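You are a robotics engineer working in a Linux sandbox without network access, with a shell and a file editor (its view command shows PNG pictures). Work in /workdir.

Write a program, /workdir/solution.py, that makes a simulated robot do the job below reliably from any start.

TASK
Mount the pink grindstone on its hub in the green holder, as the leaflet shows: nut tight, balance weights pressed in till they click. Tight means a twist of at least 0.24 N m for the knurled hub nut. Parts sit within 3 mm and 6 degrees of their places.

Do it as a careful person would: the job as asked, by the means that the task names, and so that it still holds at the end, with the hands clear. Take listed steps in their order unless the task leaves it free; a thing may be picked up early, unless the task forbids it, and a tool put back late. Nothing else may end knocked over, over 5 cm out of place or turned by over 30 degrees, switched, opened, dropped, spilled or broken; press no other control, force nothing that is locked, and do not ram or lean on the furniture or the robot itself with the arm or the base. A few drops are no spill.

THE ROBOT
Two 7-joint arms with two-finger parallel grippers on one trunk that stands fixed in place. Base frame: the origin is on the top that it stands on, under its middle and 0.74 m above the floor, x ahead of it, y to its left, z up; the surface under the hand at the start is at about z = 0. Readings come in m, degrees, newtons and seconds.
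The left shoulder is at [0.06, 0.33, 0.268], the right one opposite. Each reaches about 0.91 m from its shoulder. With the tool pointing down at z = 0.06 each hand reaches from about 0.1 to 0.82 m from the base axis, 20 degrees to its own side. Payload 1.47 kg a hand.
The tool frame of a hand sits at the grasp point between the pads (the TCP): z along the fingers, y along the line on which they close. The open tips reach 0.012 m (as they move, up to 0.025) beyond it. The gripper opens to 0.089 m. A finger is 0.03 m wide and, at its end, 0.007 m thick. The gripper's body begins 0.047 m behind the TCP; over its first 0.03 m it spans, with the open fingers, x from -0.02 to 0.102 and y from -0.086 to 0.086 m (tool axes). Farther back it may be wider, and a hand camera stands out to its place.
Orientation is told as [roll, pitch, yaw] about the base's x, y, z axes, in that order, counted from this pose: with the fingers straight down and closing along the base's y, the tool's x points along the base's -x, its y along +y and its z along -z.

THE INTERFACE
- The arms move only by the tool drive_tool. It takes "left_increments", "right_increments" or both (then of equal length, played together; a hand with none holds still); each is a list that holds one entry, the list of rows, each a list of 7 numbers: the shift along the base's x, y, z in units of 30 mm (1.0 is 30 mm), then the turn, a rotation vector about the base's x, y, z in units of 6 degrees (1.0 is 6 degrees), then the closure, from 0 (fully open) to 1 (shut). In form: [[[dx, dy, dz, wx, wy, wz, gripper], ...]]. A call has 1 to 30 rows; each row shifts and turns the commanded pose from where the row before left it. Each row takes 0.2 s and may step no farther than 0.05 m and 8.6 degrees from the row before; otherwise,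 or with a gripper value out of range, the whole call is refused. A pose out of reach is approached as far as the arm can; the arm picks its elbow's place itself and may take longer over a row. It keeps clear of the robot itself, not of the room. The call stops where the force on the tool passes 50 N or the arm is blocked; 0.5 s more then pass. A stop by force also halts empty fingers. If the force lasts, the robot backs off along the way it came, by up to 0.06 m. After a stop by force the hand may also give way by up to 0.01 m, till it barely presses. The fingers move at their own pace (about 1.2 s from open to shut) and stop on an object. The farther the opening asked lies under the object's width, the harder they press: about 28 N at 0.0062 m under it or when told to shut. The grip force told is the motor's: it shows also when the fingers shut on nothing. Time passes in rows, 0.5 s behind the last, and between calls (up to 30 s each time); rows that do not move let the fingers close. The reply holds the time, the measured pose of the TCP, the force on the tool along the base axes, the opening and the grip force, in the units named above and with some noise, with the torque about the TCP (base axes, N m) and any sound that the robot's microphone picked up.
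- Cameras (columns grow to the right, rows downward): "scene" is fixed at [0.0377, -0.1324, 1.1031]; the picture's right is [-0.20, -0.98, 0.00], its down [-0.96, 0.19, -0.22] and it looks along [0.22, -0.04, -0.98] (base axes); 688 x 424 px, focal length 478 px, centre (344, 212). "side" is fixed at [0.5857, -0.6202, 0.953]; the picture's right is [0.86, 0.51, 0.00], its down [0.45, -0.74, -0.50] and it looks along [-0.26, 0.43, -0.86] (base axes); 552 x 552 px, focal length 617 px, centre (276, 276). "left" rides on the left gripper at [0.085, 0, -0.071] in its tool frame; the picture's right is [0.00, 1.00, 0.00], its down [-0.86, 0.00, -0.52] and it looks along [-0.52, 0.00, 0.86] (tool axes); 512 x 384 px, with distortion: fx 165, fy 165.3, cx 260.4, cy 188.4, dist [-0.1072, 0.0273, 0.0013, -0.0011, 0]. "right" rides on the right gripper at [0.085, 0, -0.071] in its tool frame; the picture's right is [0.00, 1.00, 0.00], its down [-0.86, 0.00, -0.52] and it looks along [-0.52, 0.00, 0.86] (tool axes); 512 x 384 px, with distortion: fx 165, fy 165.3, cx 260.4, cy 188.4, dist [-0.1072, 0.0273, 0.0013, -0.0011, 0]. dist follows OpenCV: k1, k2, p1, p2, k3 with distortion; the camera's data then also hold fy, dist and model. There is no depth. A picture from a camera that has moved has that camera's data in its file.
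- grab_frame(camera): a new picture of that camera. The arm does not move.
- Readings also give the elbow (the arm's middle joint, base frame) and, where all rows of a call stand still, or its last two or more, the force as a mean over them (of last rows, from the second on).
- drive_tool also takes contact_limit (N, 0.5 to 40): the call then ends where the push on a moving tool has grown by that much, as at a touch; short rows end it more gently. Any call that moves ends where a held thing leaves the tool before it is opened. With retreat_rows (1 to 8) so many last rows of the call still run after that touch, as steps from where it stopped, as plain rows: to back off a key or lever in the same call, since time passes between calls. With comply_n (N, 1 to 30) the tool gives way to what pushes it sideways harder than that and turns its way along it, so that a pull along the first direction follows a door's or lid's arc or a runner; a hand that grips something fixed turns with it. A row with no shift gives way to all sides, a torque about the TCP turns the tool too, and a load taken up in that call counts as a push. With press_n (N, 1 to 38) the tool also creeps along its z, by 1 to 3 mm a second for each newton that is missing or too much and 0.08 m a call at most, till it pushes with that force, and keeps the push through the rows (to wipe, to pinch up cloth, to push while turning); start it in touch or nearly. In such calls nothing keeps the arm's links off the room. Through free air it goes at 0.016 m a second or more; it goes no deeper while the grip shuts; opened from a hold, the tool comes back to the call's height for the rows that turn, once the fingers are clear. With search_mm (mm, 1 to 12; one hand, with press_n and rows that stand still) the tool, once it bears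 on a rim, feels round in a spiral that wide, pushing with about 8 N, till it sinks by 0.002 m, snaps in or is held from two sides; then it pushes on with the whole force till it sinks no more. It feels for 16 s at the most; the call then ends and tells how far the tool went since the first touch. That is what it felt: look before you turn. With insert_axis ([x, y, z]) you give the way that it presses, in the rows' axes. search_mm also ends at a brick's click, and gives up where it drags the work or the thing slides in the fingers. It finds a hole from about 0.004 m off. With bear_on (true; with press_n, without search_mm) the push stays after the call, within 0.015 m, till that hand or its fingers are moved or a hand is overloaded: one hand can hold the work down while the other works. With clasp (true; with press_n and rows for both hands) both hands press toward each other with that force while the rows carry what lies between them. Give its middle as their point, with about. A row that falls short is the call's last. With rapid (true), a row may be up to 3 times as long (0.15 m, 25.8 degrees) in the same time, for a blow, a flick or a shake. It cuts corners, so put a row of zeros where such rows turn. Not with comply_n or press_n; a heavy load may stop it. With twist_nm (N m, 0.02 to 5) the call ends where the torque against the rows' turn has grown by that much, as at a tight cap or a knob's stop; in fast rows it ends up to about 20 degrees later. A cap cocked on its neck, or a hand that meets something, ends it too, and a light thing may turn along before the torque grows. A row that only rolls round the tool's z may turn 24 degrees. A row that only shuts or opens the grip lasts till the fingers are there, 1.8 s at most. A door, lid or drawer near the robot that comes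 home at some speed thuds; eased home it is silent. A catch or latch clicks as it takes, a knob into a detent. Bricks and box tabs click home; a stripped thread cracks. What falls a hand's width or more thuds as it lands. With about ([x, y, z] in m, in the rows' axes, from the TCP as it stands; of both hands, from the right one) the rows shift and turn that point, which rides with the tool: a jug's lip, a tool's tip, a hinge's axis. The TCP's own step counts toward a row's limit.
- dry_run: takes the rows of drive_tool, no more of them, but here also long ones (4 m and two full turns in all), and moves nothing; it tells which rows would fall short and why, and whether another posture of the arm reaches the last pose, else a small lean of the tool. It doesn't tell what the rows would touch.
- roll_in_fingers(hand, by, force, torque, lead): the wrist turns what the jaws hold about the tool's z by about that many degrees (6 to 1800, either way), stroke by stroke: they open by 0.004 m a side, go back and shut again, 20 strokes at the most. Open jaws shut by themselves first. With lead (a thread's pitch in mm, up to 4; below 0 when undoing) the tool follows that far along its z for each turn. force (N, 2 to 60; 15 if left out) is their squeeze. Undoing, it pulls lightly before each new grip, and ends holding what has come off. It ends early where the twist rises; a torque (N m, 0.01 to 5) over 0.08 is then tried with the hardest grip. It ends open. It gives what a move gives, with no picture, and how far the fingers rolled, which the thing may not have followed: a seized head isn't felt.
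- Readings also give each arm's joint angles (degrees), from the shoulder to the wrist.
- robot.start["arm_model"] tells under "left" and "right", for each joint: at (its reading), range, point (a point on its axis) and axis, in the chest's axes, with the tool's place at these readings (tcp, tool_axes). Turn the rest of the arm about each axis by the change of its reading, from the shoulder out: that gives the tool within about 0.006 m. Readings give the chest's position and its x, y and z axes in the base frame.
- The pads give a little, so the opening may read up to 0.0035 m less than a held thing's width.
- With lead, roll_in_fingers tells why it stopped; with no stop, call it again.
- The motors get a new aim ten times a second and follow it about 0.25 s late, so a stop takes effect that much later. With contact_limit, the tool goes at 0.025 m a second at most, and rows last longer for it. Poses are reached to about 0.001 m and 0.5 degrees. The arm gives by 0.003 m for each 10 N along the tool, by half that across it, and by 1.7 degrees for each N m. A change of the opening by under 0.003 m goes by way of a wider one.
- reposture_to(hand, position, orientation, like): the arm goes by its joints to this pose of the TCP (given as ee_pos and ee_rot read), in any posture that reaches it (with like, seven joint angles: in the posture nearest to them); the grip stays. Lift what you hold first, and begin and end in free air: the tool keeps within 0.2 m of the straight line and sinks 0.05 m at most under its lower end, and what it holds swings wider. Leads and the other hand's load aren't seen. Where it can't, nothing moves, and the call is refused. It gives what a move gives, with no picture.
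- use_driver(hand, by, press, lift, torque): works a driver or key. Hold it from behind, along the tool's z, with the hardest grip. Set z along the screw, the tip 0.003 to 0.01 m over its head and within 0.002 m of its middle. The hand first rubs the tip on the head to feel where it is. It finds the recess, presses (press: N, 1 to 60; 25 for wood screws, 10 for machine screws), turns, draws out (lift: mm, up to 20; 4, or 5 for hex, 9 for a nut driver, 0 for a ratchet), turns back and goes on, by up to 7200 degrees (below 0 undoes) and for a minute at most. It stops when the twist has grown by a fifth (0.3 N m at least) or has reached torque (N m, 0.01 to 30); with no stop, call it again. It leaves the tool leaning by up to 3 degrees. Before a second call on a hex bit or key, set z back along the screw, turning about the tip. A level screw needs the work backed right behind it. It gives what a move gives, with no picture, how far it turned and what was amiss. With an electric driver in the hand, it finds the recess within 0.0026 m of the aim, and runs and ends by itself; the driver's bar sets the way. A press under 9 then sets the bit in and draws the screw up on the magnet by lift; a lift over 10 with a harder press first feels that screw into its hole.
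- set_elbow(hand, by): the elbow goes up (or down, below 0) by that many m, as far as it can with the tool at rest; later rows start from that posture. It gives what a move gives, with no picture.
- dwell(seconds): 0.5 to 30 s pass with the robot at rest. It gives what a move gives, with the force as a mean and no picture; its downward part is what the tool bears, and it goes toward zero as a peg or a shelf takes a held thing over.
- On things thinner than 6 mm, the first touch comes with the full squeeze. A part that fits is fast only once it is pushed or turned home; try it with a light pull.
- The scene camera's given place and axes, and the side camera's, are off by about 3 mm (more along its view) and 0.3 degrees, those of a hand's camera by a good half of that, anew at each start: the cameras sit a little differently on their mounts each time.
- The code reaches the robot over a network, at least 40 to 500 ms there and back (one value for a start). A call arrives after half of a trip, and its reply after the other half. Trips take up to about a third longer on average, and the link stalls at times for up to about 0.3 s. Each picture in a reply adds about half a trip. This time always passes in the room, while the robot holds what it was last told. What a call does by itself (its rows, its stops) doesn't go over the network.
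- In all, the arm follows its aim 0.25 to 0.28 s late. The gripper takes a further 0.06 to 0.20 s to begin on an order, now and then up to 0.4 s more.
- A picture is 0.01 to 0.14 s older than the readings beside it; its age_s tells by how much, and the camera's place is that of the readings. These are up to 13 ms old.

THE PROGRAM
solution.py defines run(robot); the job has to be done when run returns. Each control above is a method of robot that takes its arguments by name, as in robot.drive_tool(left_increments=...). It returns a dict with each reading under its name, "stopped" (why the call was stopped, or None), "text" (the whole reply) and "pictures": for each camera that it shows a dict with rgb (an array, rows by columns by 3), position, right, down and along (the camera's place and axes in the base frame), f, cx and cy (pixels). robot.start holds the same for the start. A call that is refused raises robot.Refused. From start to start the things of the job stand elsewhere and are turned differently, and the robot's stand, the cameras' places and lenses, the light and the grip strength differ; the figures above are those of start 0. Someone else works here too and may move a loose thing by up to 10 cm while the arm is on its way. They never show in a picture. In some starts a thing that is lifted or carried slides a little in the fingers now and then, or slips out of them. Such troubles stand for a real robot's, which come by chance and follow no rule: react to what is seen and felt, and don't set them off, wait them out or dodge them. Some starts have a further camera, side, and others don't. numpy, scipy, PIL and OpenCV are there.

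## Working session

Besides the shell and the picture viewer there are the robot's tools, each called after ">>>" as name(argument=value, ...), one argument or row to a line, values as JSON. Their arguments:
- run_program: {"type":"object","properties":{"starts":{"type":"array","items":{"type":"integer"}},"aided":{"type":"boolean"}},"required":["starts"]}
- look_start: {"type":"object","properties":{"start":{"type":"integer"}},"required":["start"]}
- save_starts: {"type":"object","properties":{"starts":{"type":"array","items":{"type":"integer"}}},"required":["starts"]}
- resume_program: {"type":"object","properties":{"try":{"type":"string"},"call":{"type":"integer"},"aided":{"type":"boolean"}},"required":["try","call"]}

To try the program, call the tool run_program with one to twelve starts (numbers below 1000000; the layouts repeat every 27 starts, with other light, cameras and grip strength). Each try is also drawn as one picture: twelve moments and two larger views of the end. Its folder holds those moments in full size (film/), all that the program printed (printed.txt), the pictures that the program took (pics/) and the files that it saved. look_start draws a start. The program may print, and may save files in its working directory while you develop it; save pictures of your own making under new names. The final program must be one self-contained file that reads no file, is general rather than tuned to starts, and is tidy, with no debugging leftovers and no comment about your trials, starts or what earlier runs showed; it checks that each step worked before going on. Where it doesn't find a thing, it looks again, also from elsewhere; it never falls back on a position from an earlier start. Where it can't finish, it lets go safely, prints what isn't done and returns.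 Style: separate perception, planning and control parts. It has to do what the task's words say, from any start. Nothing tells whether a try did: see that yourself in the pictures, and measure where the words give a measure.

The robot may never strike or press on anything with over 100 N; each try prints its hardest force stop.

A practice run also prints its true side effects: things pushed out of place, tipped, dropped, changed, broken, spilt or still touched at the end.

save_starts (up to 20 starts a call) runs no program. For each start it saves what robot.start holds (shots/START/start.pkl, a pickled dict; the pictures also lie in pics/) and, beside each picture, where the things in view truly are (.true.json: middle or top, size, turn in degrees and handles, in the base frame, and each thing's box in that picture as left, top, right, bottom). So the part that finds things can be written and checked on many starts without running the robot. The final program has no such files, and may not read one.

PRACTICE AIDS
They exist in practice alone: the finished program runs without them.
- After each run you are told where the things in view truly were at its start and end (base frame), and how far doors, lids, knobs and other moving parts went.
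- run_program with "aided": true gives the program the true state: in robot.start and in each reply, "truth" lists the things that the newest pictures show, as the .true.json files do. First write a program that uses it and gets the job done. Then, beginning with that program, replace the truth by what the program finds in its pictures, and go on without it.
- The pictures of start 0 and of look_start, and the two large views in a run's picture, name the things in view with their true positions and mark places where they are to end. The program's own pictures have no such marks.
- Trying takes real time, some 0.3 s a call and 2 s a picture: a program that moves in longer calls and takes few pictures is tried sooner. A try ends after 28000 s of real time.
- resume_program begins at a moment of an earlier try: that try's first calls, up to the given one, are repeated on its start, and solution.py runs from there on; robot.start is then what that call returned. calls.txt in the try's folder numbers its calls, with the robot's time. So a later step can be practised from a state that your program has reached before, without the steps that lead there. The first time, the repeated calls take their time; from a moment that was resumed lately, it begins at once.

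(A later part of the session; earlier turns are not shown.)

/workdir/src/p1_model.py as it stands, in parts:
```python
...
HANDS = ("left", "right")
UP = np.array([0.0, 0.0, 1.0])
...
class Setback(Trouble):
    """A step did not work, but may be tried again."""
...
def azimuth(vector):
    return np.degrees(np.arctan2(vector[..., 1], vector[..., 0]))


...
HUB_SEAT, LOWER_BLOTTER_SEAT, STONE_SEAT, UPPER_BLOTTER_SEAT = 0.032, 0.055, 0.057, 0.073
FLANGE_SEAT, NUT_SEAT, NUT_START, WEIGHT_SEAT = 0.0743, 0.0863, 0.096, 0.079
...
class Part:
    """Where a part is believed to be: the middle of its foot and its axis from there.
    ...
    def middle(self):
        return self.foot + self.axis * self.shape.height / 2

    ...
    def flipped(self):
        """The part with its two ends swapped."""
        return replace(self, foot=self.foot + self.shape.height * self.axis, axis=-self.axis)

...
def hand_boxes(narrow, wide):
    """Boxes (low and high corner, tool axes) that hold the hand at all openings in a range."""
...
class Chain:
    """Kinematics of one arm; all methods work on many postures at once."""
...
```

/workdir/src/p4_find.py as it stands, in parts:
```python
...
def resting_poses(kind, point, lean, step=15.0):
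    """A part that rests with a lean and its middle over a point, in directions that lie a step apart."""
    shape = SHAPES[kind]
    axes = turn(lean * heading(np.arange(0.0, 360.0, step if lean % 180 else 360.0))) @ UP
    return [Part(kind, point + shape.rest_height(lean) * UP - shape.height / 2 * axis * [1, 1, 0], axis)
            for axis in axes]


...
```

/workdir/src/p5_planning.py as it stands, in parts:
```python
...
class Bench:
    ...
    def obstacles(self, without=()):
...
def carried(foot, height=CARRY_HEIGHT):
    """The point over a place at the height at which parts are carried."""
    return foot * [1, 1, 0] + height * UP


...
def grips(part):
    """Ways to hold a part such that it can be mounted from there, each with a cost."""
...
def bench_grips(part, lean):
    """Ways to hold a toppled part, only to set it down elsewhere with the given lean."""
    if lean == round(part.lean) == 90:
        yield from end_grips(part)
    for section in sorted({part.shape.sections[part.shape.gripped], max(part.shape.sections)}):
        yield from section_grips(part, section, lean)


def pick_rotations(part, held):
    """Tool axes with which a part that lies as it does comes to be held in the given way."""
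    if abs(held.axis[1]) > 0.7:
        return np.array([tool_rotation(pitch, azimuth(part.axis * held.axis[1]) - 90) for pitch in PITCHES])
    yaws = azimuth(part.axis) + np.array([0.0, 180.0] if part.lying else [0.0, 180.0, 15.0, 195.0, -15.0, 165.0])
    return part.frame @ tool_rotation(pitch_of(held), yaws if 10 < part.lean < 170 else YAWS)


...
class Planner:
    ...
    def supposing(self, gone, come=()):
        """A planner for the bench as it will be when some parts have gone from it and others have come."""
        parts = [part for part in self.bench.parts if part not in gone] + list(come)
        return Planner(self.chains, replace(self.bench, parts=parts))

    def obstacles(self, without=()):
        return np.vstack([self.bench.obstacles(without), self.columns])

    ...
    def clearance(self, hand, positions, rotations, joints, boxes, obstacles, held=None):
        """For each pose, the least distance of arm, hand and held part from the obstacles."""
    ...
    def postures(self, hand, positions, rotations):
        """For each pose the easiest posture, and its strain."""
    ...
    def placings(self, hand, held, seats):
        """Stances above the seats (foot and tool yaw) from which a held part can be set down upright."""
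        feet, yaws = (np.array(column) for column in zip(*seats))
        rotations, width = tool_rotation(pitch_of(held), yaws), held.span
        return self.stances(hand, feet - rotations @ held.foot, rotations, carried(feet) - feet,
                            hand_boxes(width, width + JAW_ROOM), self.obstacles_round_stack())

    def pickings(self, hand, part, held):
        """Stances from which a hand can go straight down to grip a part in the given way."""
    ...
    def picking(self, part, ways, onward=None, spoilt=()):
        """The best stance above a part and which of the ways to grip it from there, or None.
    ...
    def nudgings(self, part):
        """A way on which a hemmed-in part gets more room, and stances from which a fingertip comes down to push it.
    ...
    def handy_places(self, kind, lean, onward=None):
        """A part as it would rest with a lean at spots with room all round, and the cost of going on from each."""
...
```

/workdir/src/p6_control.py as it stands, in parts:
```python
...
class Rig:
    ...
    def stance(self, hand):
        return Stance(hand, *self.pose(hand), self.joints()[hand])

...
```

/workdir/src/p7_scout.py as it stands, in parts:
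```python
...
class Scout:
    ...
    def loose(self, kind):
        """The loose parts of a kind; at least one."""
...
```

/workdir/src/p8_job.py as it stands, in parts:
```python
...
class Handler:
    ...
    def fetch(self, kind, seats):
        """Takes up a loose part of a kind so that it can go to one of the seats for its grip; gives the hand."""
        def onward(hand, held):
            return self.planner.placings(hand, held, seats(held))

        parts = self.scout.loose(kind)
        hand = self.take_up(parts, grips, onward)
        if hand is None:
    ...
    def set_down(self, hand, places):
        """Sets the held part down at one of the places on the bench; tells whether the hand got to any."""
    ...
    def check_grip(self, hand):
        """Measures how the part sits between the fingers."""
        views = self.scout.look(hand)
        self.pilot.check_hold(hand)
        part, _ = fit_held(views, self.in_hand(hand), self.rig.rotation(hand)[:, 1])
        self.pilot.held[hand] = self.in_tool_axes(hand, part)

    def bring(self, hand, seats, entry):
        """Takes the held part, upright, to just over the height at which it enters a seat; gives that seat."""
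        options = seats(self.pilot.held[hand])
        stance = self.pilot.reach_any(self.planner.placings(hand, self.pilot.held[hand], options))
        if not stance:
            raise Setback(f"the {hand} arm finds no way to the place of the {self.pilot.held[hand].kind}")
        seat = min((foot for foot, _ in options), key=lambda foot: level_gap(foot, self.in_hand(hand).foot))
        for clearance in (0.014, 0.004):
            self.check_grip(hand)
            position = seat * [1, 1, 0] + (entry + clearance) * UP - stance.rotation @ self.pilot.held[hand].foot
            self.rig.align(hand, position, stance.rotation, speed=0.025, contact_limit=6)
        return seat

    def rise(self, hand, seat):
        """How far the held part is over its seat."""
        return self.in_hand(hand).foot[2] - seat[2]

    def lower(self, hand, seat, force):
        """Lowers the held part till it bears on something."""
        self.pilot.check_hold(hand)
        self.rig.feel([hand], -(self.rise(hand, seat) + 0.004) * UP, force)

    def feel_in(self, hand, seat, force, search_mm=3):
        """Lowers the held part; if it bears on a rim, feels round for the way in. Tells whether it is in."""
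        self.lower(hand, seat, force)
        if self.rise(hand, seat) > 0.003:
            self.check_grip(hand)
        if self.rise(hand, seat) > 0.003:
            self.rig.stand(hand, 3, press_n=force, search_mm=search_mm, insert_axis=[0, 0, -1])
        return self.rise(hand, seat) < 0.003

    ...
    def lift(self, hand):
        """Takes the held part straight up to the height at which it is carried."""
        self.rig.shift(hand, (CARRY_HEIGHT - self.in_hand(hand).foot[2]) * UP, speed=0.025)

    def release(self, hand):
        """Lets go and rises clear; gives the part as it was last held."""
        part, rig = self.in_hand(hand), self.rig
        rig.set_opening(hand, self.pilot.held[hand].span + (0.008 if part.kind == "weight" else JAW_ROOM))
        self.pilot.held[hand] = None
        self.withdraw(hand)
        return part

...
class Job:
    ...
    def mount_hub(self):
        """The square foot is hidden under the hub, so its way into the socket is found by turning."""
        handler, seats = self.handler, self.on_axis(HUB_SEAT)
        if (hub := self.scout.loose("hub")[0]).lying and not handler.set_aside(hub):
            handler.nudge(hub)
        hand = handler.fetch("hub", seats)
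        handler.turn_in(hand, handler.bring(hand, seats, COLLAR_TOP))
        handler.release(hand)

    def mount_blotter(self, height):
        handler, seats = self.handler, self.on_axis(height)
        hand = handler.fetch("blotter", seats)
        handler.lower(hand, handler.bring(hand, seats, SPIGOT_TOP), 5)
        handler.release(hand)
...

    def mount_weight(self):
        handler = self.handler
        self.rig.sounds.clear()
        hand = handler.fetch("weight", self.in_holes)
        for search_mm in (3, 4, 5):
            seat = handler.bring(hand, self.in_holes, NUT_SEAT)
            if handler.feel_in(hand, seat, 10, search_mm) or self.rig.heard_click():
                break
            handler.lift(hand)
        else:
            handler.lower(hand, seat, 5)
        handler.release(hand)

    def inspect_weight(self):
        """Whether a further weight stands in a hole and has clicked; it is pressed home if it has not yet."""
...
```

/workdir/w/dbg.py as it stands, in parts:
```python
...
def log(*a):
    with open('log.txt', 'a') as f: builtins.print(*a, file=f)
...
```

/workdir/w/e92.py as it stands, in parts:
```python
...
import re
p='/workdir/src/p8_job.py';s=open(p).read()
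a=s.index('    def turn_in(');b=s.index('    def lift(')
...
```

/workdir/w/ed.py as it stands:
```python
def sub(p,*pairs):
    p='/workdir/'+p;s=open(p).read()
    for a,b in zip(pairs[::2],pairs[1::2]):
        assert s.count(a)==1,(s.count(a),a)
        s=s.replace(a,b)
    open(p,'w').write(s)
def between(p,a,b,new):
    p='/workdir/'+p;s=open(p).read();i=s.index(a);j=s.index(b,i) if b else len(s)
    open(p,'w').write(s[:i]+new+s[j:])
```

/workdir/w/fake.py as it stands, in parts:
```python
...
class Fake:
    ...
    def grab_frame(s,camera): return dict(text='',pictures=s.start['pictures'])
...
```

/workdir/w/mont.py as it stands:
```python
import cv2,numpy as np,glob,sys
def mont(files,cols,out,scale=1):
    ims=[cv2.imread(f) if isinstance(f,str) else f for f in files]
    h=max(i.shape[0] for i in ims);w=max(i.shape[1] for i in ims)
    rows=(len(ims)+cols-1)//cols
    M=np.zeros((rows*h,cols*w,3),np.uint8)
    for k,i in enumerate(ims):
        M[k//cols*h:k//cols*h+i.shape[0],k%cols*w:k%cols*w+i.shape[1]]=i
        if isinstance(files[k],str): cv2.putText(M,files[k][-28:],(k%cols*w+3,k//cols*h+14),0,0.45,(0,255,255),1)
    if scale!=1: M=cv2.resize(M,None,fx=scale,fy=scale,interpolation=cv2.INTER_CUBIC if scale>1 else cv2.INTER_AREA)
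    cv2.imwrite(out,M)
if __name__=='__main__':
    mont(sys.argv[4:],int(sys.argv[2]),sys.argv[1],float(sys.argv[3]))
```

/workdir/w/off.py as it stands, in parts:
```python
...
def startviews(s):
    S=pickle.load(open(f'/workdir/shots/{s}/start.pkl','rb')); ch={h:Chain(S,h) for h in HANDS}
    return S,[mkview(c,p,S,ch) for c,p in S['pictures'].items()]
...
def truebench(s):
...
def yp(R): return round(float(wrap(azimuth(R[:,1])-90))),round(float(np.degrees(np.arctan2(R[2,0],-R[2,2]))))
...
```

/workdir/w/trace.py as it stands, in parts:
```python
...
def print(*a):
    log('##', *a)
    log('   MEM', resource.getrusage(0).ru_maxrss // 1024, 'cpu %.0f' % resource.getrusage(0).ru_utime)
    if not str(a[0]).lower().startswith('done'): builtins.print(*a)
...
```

```bash
cd /workdir; python3 w/sm.py 044; grep -h "FIT inspect blotter" runs/044_start163/log.txt; grep -v "view\|dwell\|head pan\|SHARE\|MEM" runs/044_start136/log.txt | awk '/Done: second weight/{p=1} p' | cut -c1-200 | head -34; cat > solution.py <<'EOF'
def run(robot):
    s = robot.start
    print({k: s[k] for k in s if k.startswith(('left_ee', 'left_con', 'left_gr', 'right_ee', 'right_con', 'stopped'))})
    for c in ('left', 'right'):
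        for t in robot.grab_frame(camera=c)['truth']:
            if 'weight' in t['name'] and 'block' not in t['name'] or 'stone' in t['name']: print(t['name'], t['centre'], t['tilt'], t['yaw'])
EOF
```

```text
136 hu:l-15 | bl:r0 !inspect press | st:-0.009 | bl:r15 | fl:r-15 | nu:l15 | | we:r0 (snap) | we:l0 (snap) | we:l0 srch (snap) |
143 hu:l0 !inspect hu:l-0 | bl:r0 | st:-0.009 | bl:r0 | fl:r0 | nu:l15 | | we:l0 (snap) | we:r0 (snap) | we:l0 (snap) |
163 hu:l-15 !inspect hu:l0 | bl:r0 !inspect press | st:-0.009 | bl:r15 | fl:r-15 | nu:l15 !inspect nu:l17 srch | | we:r0 (snap) | we:l0 (snap) | we:l0 (snap) |
   FIT inspect blotter [231.3 -74.8  76.3] ax [32.1  4.2] s0.83 ERR [-0.2  0.3 -0.8] tilt 34 yaw -134.0
   FIT inspect blotter [229.7 -75.3  53.2] ax [-0.3  0.3] s0.81 ERR [-0.3 -0.3 -1.8] tilt 0 yaw -139.0
   FIT inspect blotter [230.2 -75.   71.3] ax [-0.3 -0.7] s0.88 ERR [ 0.2 -0.  -0.7] tilt 0 yaw -173.0
## Done: second weight in.
    818.0 drive l  [259.4 -36.5 154.3] [-0.1, 0.2, 83.8] F [0.0, 0.7, 0.3] Mz -0.04 w 0.026 0.1  
    820.4 repos l  [127.7 -68.3 158.9] [0.0, 0.1, 0.1] F [-0.3, 0.0, 0.4] Mz -0.02 w 0.026 0.0 dq5 
>> grasp [weight [138.6 -68.    0. ] ax [0. 0.]; left [128. -68. 158.] yaw 0 pitch 0 c1.2; weight [-10.5   0.   35.4] ax [0. 0.]]
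   FIT confirm weight [138.9 -67.7   0. ] ax [0. 0.] s0.85 ERR [-0.1  0.3 -0.5] tilt 0 yaw -166.0
    825.4 drive l  [127.4 -68.9  65.3] [0.0, -0.2, 0.0] F [-0.2, 0.2, -0.1] Mz -0.02 w 0.026 0.0  
   FIT confirm weight [138.9 -67.9   0. ] ax [0. 0.] s0.80 ERR [-0.1  0.1 -0.5] tilt 0 yaw -166.0
    830.2 drive l contact_limit=5 [128.9 -66.5  34.2] [0.0, -0.2, 0.0] F [0.3, -0.5, -0.7] Mz 0.0 w 0.026 0.1  
    831.7 drive l contact_limit=5 [128.4 -68.7  36.5] [-0.3, 0.2, 0.0] F [0.3, 0.8, -0.4] Mz 0.04 w 0.026 0.0  
    833.3 drive l contact_limit=5 [128.7 -68.   34.9] [0.4, 0.2, 0.0] F [0.1, 0.3, -0.2] Mz 0.01 w 0.026 0.1  
    835.0 drive l  [128.6 -67.9  34.8] [0.4, 0.2, 0.0] F [0.2, 0.1, 0.2] Mz -0.03 w 0.0119 19.3  
    837.0 drive l  [128.  -67.7  43.7] [0.4, 0.2, 0.0] F [0.1, 0.1, -0.2] Mz 0.03 w 0.0119 19.4  
    839.5 drive l  [128.6 -67.9 157.2] [-0.2, 0.0, 0.0] F [0.7, -0.4, -0.4] Mz 0.03 w 0.0119 19.9  
<< grasp True
    842.7 repos l  [ 243.2 -104.7  157.6] [0.2, 0.0, 113.4] F [0.0, -0.1, 0.3] Mz 0.01 w 0.0119 19.4 dq5 
   FIT check_grip weight [238.7 -95.2 122.8] ax [ 0.2 -0. ] s0.69 ERR [-0.3 -0.2  0.3] tilt 0 yaw -53.0
   HELD weight moved [0. 0. 0.] pitch 0.0 -> -0.0 before: ERR [-0.3 -0.2  0.3] tilt 0 yaw -53.0
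    847.2 drive l contact_limit=6 [ 241.8 -105.2  135.4] [-0.2, 0.0, 113.7] F [-0.4, 0.6, 0.1] Mz 0.03 w 0.0119 19.8  
    848.7 drive l contact_limit=6 [ 244.1 -104.5  134.4] [-0.1, 0.0, 113.7] F [-0.5, 0.2, 0.4] Mz -0.03 w 0.0119 20.3  
    850.3 drive l contact_limit=6 [ 242.7 -104.6  135.4] [-0.1, 0.1, 113.2] F [-0.3, -0.1, -0.7] Mz -0.01 w 0.0119 19.7  
   FIT check_grip weight [238.7 -95.1 100.6] ax [-0.2  0. ] s0.75 ERR [-0.3 -0.1  0.1] tilt 0 yaw -53.0
   HELD weight moved [ 0. -0.  0.] pitch -0.0 -> -0.0 before: ERR [-0.3 -0.1  0.1] tilt 0 yaw -53.0
    854.4 drive l contact_limit=6 [ 243.2 -104.1  124.6] [0.1, 0.1, 113.7] F [-0.2, 0.4, -0.1] Mz -0.01 w 0.0119 19.5  
<< rise 0.0108
    857.0 drive l contact_limit=10 [ 243.4 -103.8  120.1] [0.1, 0.1, 113.7] F [0.3, -1.4, 0.9] Mz -0.03 w 0.0119 19.4  STOP stopped in row 9 (left hand): the force on the tool changed by as much as wa
<< rise 0.0063
   FIT check_grip weight [238.8 -94.4  85.3] ax [0.1 0. ] s0.58 ERR [-0.2 -0.4 -0.2] tilt 3 yaw -52.0
   HELD weight moved [0. 0. 0.] pitch -0.0 -> -0.0 before: ERR [-0.2 -0.4 -0.2] tilt 3 yaw -52.0
<< rise 0.0063
    861.9 drive l press_n=10 search_mm=3 [ 242.7 -104.8  113.1] [0.3, -0.1, 113.8] F [-0.4, -1.1, 0.7] Mz 0.01 w 0.0119 20.0  STOP stopped in row 3 (left hand): it sank and bears again, or is held fro
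      > the left tool went since the first touch: [-0.0006, -0.0005, -0.0068]
      > heard: snap
<< rise -0.0006
>> release [left]
```

>>> resume_program(
  try="043_start136",
  call=358,
  aided=true,
)

```text
start 136: the program ran to its end; ended at 826 s after 2 calls; force stops 0; side effects: gw weight is still touched; picture: runs/045_start136/film.png
truly, at the start (base frame, m): wheel hub middle [0.203, 0.4, 0.035], turned -172.0 degrees; blue card blotter middle [0.176, 0.211, 0.021], turned -112.0 degrees; pink grindstone middle [0.233, -0.278, 0.038], turned -113.0 degrees; blue card blotter middle [0.14, 0.122, 0.021], turned -112.0 degrees; outer flange middle [0.304, 0.023, 0.006], turned 25.0 degrees; knurled hub nut middle [0.337, -0.124, 0.01], turned 72.0 degrees; brass balance weight middle [0.139, -0.068, 0.012], turned -166.0 degrees; brass balance weight middle [0.217, 0.049, 0.012], turned 154.0 degrees; brass balance weight middle [0.405, -0.086, 0.012], turned 151.0 degrees; leaflet middle [0.539, -0.077, 0.133], turned -86.0 degrees; wheel rest middle [0.233, -0.278, 0.019], turned -113.0 degrees; weight block middle [0.155, -0.31, 0.007], turned -90.0 degrees; blotter board middle [0.158, 0.167, 0.013], turned -112.0 degrees; black crate middle [0.57, -0.485, 0.052], turned -87.0 degrees
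truly, at the end (base frame, m): wheel hub middle [0.23, -0.075, 0.066], turned 88.0 degrees; blue card blotter middle [0.23, -0.075, 0.073], turned -175.0 degrees; pink grindstone middle [0.23, -0.075, 0.065], turned -104.0 degrees; blue card blotter middle [0.229, -0.075, 0.056], turned -157.0 degrees; outer flange middle [0.23, -0.075, 0.08], turned 23.0 degrees; knurled hub nut middle [0.23, -0.075, 0.095], turned 22.0 degrees; brass balance weight middle [0.239, -0.094, 0.108], turned -54.0 degrees; brass balance weight middle [0.243, -0.057, 0.091], turned 116.0 degrees; brass balance weight middle [0.209, -0.072, 0.091], turned 144.0 degrees; wheel rest middle [0.233, -0.277, 0.019], turned -113.0 degrees; weight block middle [0.155, -0.31, 0.007], turned -90.0 degrees; leaflet middle [0.539, -0.077, 0.133], turned -86.0 degrees; blotter board middle [0.158, 0.167, 0.013], turned -112.0 degrees
{'stopped': "stopped in row 8 (left hand): the force on the tool changed by as much as was asked; the commanded pose now lies on the row's line, as far along as the tool got", 'left_ee_pos': [0.2437, -0.1052, 0.1292], 'left_ee_rot': [0.0, 0.2, 112.5], 'left_contact_force': [1.8, -2.3, -0.4], 'left_gripper_width': 0.0116, 'left_gripper_force': 20.1, 'right_ee_pos': [0.2384, -0.395, 0.3878], 'right_ee_rot': [0.0, 0.2, 159.8], 'right_contact_force': [-0.6, -0.1, 0.0], 'stopped in row 8 (left hand)': "the force on the tool changed by as much as was asked; the commanded pose now lies on the row's line, as far along as the tool got"}
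pink grindstone [0.23, -0.075, 0.065] 0 -104.0
brass balance weight [0.239, -0.094, 0.108] 20 -54.0
brass balance weight [0.244, -0.057, 0.091] 0 116.0
brass balance weight [0.209, -0.072, 0.091] 0 144.0
pink grindstone [0.23, -0.075, 0.065] 0 -104.0
brass balance weight [0.239, -0.094, 0.108] 20 -54.0
brass balance weight [0.243, -0.057, 0.091] 0 116.0
brass balance weight [0.209, -0.072, 0.091] 0 144.0
```

```bash
cd /workdir; cat > w/ws.py <<'EOF'
import glob,re,collections
C=collections.Counter();K={}
for d in sorted(glob.glob('/workdir/runs/0[34]*')):
    try: T=open(d+'/log.txt').read()
    except FileNotFoundError: continue
    for kind in ('weight','nut','flange'):
      for seg in T.split('>> grasp ['+kind)[1:]:
        seg=seg.split('>> grasp')[0]
        if '<< grasp True' not in seg or 'DROP' in seg or 'slipped' in seg or '>> inspect' not in seg: continue
        o=[]
        for l in seg.split('<< grasp True')[1].split('\n'):
            if l.startswith('<< rise'):
                r='r%.0f'%(1000*float(l.split()[2]))
                if not o or o[-1]!=r: o.append(r)
            elif 'contact_limit=6' in l and 'STOP' in l: o.append('HIT')
            elif 'search_mm' in l: o.append('srch')
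            elif 'heard' in l: o.append(l.split()[-1])
            elif 'HELD' in l:
                v=max(abs(float(x)) for x in re.search(r'moved \[(.*?)\]',l)[1].split());e=re.search(r'ERR \[(.*?)\] tilt (\d+)',l)
                if v>1.5 or e and (int(e[2])>6 or abs(float(e[1].split()[2]))>2): o.append('slid%.0f(true %s,t%s)'%(v,e and e[1].split()[2],e and e[2]))
            elif l.startswith('>> press'): o.append(l.split()[1])
            elif l.startswith('<< inspect'): o.append(l.split()[2]);break
        C[kind]+=1
        s=' '.join(o)
        if re.search('HIT|slid|press|False',s) or s.count('srch')>1: print(d[-12:],kind,s)
print(C)
EOF
python3 w/ws.py
```

```text
/035_start54 weight slid0(true 0.3,t90) r117 r7 True
/035_start54 flange r11 HIT r-0 True
/035_start55 flange r11 HIT r-0 True
/035_start57 weight r12 r0 press_home press snap True
/035_start57 flange r10 HIT r0 True
/035_start58 flange r10 HIT r-0 True
/035_start61 weight slid2(true 0.3,t0) r11 snap r-2 True
/035_start61 nut slid0(true 0.2,t179) slid0(true 0.2,t179) r9 r-4 r0 r-4 False
/035_start61 nut slid0(true 1.2,t168) slid0(true 1.2,t168) r9 r7 slid0(true 1.5,t169) r8 srch r-5 r-1 r-5 False
/035_start61 flange r11 HIT r0 True
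/036_start55 weight slid0(true 4.4,t2) slid5(true 4.5,t2) r12 snap r-0 True
/036_start55 flange r10 HIT r4 slid5(true -0.4,t9) r-1 True
/036_start62 flange r10 HIT r-1 True
/036_start64 flange r11 HIT r-0 True
/036_start65 flange slid0(true 5.2,t1) slid5(true 4.8,t1) r11 HIT r-0 True
/037_start67 flange r11 HIT r-0 True
/037_start69 flange r11 HIT r-1 True
038_start100 flange r10 HIT r5 r6 srch r-0 True
038_start101 flange r11 HIT r-0 True
038_start102 flange slid0(true -4.1,t9) slid0(true -4.4,t9) r11 HIT r1 True
038_start103 flange r11 HIT r-0 True
038_start104 flange r11 HIT r-0 True
038_start105 flange r11 HIT r1 True
038_start107 flange r11 HIT r-0 True
038_start108 flange r12 HIT r-0 True
038_start109 flange r12 HIT r1 True
038_start110 flange r11 HIT r-0 True
038_start111 flange r11 HIT r-0 True
038_start112 flange r10 HIT r-0 True
040_start106 flange r11 HIT r-0 True
040_start122 weight slid0(true 2.7,t0) slid0(true 2.5,t0) r11 snap r2 True
040_start122 flange r11 HIT r-0 True
040_start125 flange r11 HIT r6 srch r-0 True
040_start160 flange r11 HIT r-0 True
040_start176 flange r11 HIT r-0 True
041_start100 flange r10 HIT r0 True
041_start125 weight slid2(true 0.,t0) r11 snap r-1 True
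041_start125 flange r11 HIT r0 True
041_start126 flange r11 HIT r-0 True
041_start127 flange r11 HIT r-0 True
041_start128 flange r11 HIT r-0 True
041_start129 flange r11 HIT r-0 True
041_start131 flange r11 HIT r-0 True
041_start132 flange r11 HIT r1 True
041_start134 weight r11 r6 slid0(true -1.3,t7) r6 srch snap r-4 True
041_start134 flange r10 HIT r0 True
041_start160 flange r12 HIT r-0 True
044_start136 flange r11 HIT r0 True
044_start143 flange r10 HIT r-1 True
044_start163 nut r9 r1 False
044_start163 nut slid0(true 0.1,t16) slid0(true -0.,t16) r10 r7 slid0(true 0.6,t17) r8 srch r3 True
044_start163 flange r10 HIT r0 True
Counter({'weight': 127, 'nut': 43, 'flange': 43})
```

```bash
cd /workdir/w; cat > c61.py <<'EOF'
from off import *
s=136%27
S,_=startviews(s); ch={h:Chain(S,h) for h in HANDS}
b=truebench(s);b.surveyed=True;o=b.holder.origin;print(o)
b.parts=[Part(k,o+z*UP,mounted=True) for k,z in (('hub',HUB_SEAT),('blotter',LOWER_BLOTTER_SEAT),('stone',STONE_SEAT),('blotter',UPPER_BLOTTER_SEAT),('flange',FLANGE_SEAT),('nut',NUT_SEAT))]
b.parts+=[Part('weight',np.array([x,y,WEIGHT_SEAT]),mounted=True) for x,y in ((.244,-.057),(.209,-.072))]
hole=np.array([.238,-.095,WEIGHT_SEAT])
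P=Planner(ch,b)
on=lambda hand,held:P.placings(hand,held,[(hole,azimuth(hole-o)+180*(held.middle[0]<0))])
for w in (Part('weight',np.array([.256,-.121,.073])),Part('weight',np.array([.256,-.121,.073])).flipped(),*resting_poses('weight',np.array([.24,-.153,0]),90,90)):
    b.parts.append(w);t=time.time()
    r=P.picking(w,grips(w),on);print(w.foot,w.axis,'pick',r and (r[0].hand,yp(r[0].rotation),r[0].cost))
    if w.lying:
        for lean in (0,90):
            r=P.picking(w,bench_grips(w,lean));print('   bench',lean,r and (r[0].hand,yp(r[0].rotation),r[0].cost))
    way,st=P.nudgings(w);print('   nudge',way,len(st),'%.0fs'%(time.time()-t))
    b.parts.remove(w)
EOF
OMP_NUM_THREADS=1 python3 c61.py
```

```text
[ 0.233 -0.079  0.   ]
[ 0.256 -0.121  0.073] [0. 0. 1.] pick None
   nudge [-0.028 -0.048  0.   ] 27 4s
[ 0.256 -0.121  0.096] [-0. -0. -1.] pick None
   bench 0 None
   bench 90 None
   nudge [-0.028 -0.048  0.   ] 27 2s
[ 0.24  -0.141  0.006] [ 0. -1.  0.] pick ('right', (-90, 45), np.float64(4.905914367974295))
   bench 0 None
   bench 90 ('right', (-90, 45), np.float64(7.773919459177132))
   nudge None 0 16s
[ 0.228 -0.153  0.006] [ 1. -0.  0.] pick None
   bench 0 None
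   bench 90 ('right', (-90, 45), np.float64(8.639861614590876))
   nudge None 0 15s
[ 0.24  -0.165  0.006] [0. 1. 0.] pick None
   bench 0 None
   bench 90 ('right', (-90, 45), np.float64(9.713612796375221))
   nudge None 0 15s
[ 0.252 -0.153  0.006] [-1.  0.  0.] pick None
   bench 0 None
   bench 90 ('right', (-90, 45), np.float64(8.639861614590881))
   nudge None 0 16s
```

```bash
cd /workdir/w; cat > c62.py <<'EOF'
exec(open('c61.py').read().split('for w in')[0])
w=Part('weight',np.array([.256,-.121,.073]));b.parts.append(w)
held,_=next(grips(w));print(held, w.lean, w.frame)
R=pick_rotations(w,held);pos=w.foot-R@held.foot
for h in HANDS:
    j,s=P.postures(h,pos,R);print(s)
    print(P.clearance(h,pos,R,j,hand_boxes(.012,.026),P.obstacles([w])))
    print(P.clearance(h,pos+.006*UP,R,j,hand_boxes(.012,.026),P.obstacles([w]),held))
    print(len(P.pickings(h,w,held)),len(on(h,held)))
print([ (p.kind,p.foot) for p in b.parts],len(b.stands))
EOF
OMP_NUM_THREADS=1 python3 c62.py; sed -n '/^def spaced/,/^def /p' ../src/p1_model.py
```

```text
[ 0.233 -0.079  0.   ]
Part(kind='weight', foot=array([0.01 , 0.   , 0.035]), axis=array([ 0.,  0., -1.]), mounted=False, span=0.012) 0.0 [[1. 0. 0.]
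 [0. 1. 0.]
 [0. 0. 1.]]
[0.    0.    0.    0.    0.    0.    0.    0.    0.    0.    0.    0.    0.    0.    0.    0.    0.    0.    0.399 1.977   inf 0.54  0.    0.   ]
[0.    0.    0.    0.    0.    0.    0.    0.    0.    0.    0.    0.    0.    0.    0.    0.    0.001 0.003 0.008 0.01  0.01  0.01  0.007 0.003]
[0.003 0.003 0.003 0.003 0.    0.    0.001 0.003 0.003 0.003 0.    0.    0.    0.003 0.003 0.003 0.003 0.005 0.008 0.008 0.008 0.008 0.007 0.004]
6 0
[0.    0.05  0.976   inf 1.381 0.169 0.    0.    0.    0.    0.    0.    0.    0.    0.    0.    0.    0.    0.    0.    0.    0.    0.    0.   ]
[0.    0.    0.    0.    0.    0.    0.    0.    0.    0.    0.    0.    0.    0.    0.    0.    0.001 0.003 0.008 0.01  0.01  0.01  0.007 0.003]
[0.003 0.003 0.003 0.003 0.    0.    0.001 0.003 0.003 0.003 0.    0.    0.    0.003 0.003 0.003 0.003 0.005 0.008 0.008 0.008 0.008 0.007 0.004]
7 0
[('hub', array([ 0.233, -0.079,  0.032])), ('blotter', array([ 0.233, -0.079,  0.055])), ('stone', array([ 0.233, -0.079,  0.057])), ('blotter', array([ 0.233, -0.079,  0.073])), ('flange', array([ 0.233, -0.079,  0.074])), ('nut', array([ 0.233, -0.079,  0.086])), ('weight', array([ 0.244, -0.057,  0.079])), ('weight', array([ 0.209, -0.072,  0.079])), ('weight', array([ 0.256, -0.121,  0.073]))] 1
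def spaced(low, high, step):
    return np.linspace(low, high, int(np.ceil((high - low) / step - 1e-9)) + 1)


def other(hand):
```

```bash
cd /workdir/w; cat > e93.py <<'EOF'
from ed import *
sub('src/p8_job.py', '''        def onward(hand, held):
            return self.planner.placings(hand, held, seats(held))

        parts = self.scout.loose(kind)
''', '''        def onward(hand, held):
            return self.planner.supposing(parts).placings(hand, held, seats(held))

        parts = self.scout.loose(kind)
''', '''        """Takes the held part, upright, to just over the height at which it enters a seat; gives that seat."""
''', '''        """Takes the held part, upright, to just over the height at which it enters a seat; gives that seat.

        A seat beside the holder's axis is approached from a little farther out, to pass the nut's edge.
        """
''', '''        for clearance in (0.014, 0.004):
            self.check_grip(hand)
            position = seat * [1, 1, 0] + (entry + clearance) * UP - stance.rotation @ self.pilot.held[hand].foot
''', '''        for offset in (0.014 * UP + (seat - self.bench.holder.origin) * [0.1, 0.1, 0], 0.004 * UP):
            self.check_grip(hand)
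            position = carried(seat, entry) + offset - stance.rotation @ self.pilot.held[hand].foot
''', '''        if self.rise(hand, seat) > 0.003:
            self.check_grip(hand)
''', '', '''    def mount_weight(self):
        handler = self.handler
''', '''    def mount_weight(self):
        """A weight that does not go in may be held aslant or upside down; it is laid down to be taken up afresh."""
        handler = self.handler
''', '''                break
            handler.lift(hand)
        else:
            handler.lower(hand, seat, 5)
        handler.release(hand)
''', '''                handler.release(hand)
                return
            handler.lift(hand)
        handler.set_down(hand, self.planner.handy_places("weight", 50))
        raise Setback("the weight did not go into its hole")
''')
EOF
python3 e93.py; cd ..; awk '{printf "%s:%s:%s ", $1, $2, substr($4,1,3)}' runs/043_start143/calls.txt | tr ' ' '\n' | sed -n 125,200p | tr '\n' ' '; grep -v "view\|dwell\|head pan\|SHARE\|MEM" runs/044_start143/log.txt | awk '/>> take/{p=1} p' | cut -c1-200 | head -22
```

```text
125:213.2:dwe 126:213.5:gra 127:222.8:dri 128:226.6:rep 129:229.6:rep 130:230.8:dwe 131:231.0:gra 132:231.4:dry 133:233.6:dri 134:234.8:dwe 135:235.0:gra 136:237.7:dri 137:239.2:dri 138:241.0:dri 139:243.3:dri 140:245.9:rep 141:247.1:dwe 142:247.3:gra 143:253.9:dri 144:255.8:dri 145:257.4:dri 146:259.2:dri 147:261.5:dri 148:262.7:dwe 149:262.9:gra 150:268.7:dri 151:271.3:rep 152:272.6:dri 153:276.1:rep 154:277.3:dwe 155:277.5:gra 156:277.9:gra 157:278.4:dry 158:281.4:dri 159:282.6:dwe 160:282.9:gra 161:283.2:gra 162:286.5:dri 163:289.7:dri 164:297.2:rep 165:298.4:rep 166:301.8:rep 167:303.0:dwe 168:303.2:gra 169:303.5:gra 170:304.0:dry 171:306.3:dri 172:307.6:dwe 173:307.8:gra 174:308.1:gra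 175:311.6:dri 176:314.7:dri 177:324.1:rep 178:328.4:rep 179:332.3:rep 180:333.6:dwe 181:333.8:gra 182:334.1:gra 183:334.6:dry 184:336.9:dri 185:338.2:dwe 186:338.4:gra 187:338.7:gra 188:342.6:dri 189:344.4:dri 190:346.1:dri 191:347.8:dri 192:349.3:dri 193:349.6:dry 194:351.5:dri 195:352.7:dwe 196:352.9:gra 197:353.2:gra 198:354.1:dry 199:357.2:dri 200:358.5:dwe >> take [stone [ 323.1 -284.1   30. ] ax [0. 0.]; Cradle(opening=0.085, touch=-0.009, bearings={'left': np.float64(70.0), 'right': np.float64(280.0)}, swing=0.0)]
   cpu 4.7
    234.3 drive l  [205.7 451.8 388. ] [-0.2, 0.1, -140.1] F [0.0, 0.1, 0.1] Mz 0.01 w 0.0855 0.0  
    238.1 repos r  [ 239.  -394.9  388.4] [0.1, 0.0, 159.7] F [-0.4, 0.6, 0.2] Mz 0.0 w 0.0724 0.1 dq1 
    241.6 repos l  [ 353.7 -202.1  133.1] [0.1, 33.0, 70.1] F [0.6, -0.4, -0.1] Mz 0.01 w 0.0855 0.0 dq3 
    242.7 drive r  [ 238.9 -394.9  388.3] [0.2, 0.0, 159.8] F [0.1, -0.8, 0.2] Mz -0.04 w 0.0851 0.0  
    246.4 repos r  [ 338.3 -369.9  132.9] [0.0, 32.8, -80.0] F [-0.2, 0.5, -0.2] Mz 0.0 w 0.0851 0.0 dq4 
   FIT confirm stone [ 323.5 -284.2   30. ] ax [0. 0.] s0.71 ERR [ 0.5 -0.2  0. ] tilt 0 yaw -88.0
    251.9 drive l  [ 352.  -202.    68.9] [0.1, 33.0, 70.1] F [-0.3, -0.7, 0.6] Mz 0.02 w 0.0855 0.0  
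    251.9 drive r  [ 339.4 -370.9   69.2] [0.0, 32.8, -80.1] F [-0.6, -0.1, 0.0] Mz 0.0 w 0.0851 0.0  
   FIT confirm stone [ 323.5 -284.2   30. ] ax [0. 0.] s0.69 ERR [ 0.5 -0.2  0. ] tilt 0 yaw -88.0
    257.6 drive l contact_limit=6 [ 353.7 -202.5   23.8] [0.1, 33.0, 70.1] F [-0.2, -0.5, -0.6] Mz 0.04 w 0.0855 0.1  
    257.6 drive r contact_limit=6 [ 338.  -368.4   24.1] [0.0, 32.8, -80.1] F [-0.8, -0.2, 0.6] Mz 0.03 w 0.0851 0.1  
    259.5 drive l contact_limit=6 [ 349.4 -210.8   24.8] [0.1, 33.0, 70.1] F [0.0, 0.5, 0.8] Mz 0.0 w 0.0855 0.0  
    259.5 drive r contact_limit=6 [ 336.5 -361.4   24. ] [0.0, 32.8, -80.1] F [0.5, 0.7, -0.3] Mz 0.0 w 0.0851 0.1  
    261.2 drive l  [ 349.2 -213.3   24.4] [0.1, 33.0, 70.1] F [-1.0, 0.3, 1.2] Mz 0.0 w 0.0855 0.1  
    261.2 drive r  [ 336.1 -359.1   23.7] [0.0, 32.7, -80.1] F [-0.2, 0.5, 0.3] Mz -0.03 w 0.0851 0.1  
    263.0 drive l  [ 348.7 -214.9   23. ] [0.1, 33.0, 70.0] F [-0.8, 1.7, -0.9] Mz -0.04 w 0.0855 0.2  
    263.0 drive r  [ 336.8 -356.9   23.5] [0.0, 32.7, -80.1] F [0.4, -3.3, -1.7] Mz 0.03 w 0.0855 0.1  
    264.5 drive l  [ 348.2 -215.3   22.9] [0.1, 32.9, 69.9] F [-0.3, 4.2, -1.6] Mz -0.13 w 0.086 1.3  
    264.5 drive r  [ 336.3 -356.8   23.4] [0.0, 32.7, -80.1] F [1.0, -4.6, -1.4] Mz 0.01 w 0.0859 1.4  
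    266.7 drive l  [ 347.  -214.7   34.1] [0.2, 32.9, 70.1] F [1.0, 4.7, -2.9] Mz -0.1 w 0.086 1.6  
```

```bash
cd /workdir; ls; ls w; wc -l src/*; cat w/build.sh
```

```text
__pycache__
pics
runs
shots
solution.py
src
start0
w
a.png
b.png
build.sh
c.png
c22.py
c23.py
c24.py
c25.py
c26.py
c27.py
c28.py
c29.py
c30.py
c30a.txt
c30b.txt
c31.py
c32.py
c33.py
c34.py
c35.py
c36.py
c40.py
c41.py
c41a.txt
c41b.txt
c42.py
c43.py
c44.py
c45.py
c46.py
c47.py
c48.py
c49.py
c50.py
c60.py
c61.py
c62.py
cal.py
cand_035_start54.pkl
cand_035_start55.pkl
cand_035_start56.pkl
cand_035_start57.pkl
cand_035_start58.pkl
cand_035_start61.pkl
cand_036_start55.pkl
cand_037_start66.pkl
cand_037_start67.pkl
cand_037_start69.pkl
cand_037_start70.pkl
cand_037_start71.pkl
cand_037_start72.pkl
cf.py
collect.py
dbg.py
det.py
drop.py
drop_all.py
drop_b.py
drop_low.py
e.py
e1.py
e10.py
e11.py
e12.py
e2.py
e3.py
e4.py
e40.py
e5.py
e6.py
e7.py
e8.py
e9.py
e90.py
e91.py
e92.py
e93.py
ed.py
fake.py
hs.py
hubexp.py
layouts.pkl
lg.sh
lib0.py
ln.py
m.png
m136.png
meas.py
mont.py
nudge_t.py
o.png
off.py
plan_test.py
pr.sh
sm.py
solution_039.py
solution_043.py
src_bak_034
src_bak_039
src_bak_043
st.py
st2.py
st3.py
st4.py
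t.py
t_dry.py
t_stone.py
trace.py
ws.py
x1.py
x2.py
   329 src/p1_model.py
   239 src/p2_perception.py
   199 src/p3_fit.py
   162 src/p4_find.py
   596 src/p5_planning.py
   256 src/p6_control.py
   168 src/p7_scout.py
   586 src/p8_job.py
  2535 total
#!/bin/bash
cd /workdir; cat src/p[0-9]*.py "$@" > solution.py; python3 -m py_compile solution.py && wc -l solution.py
```

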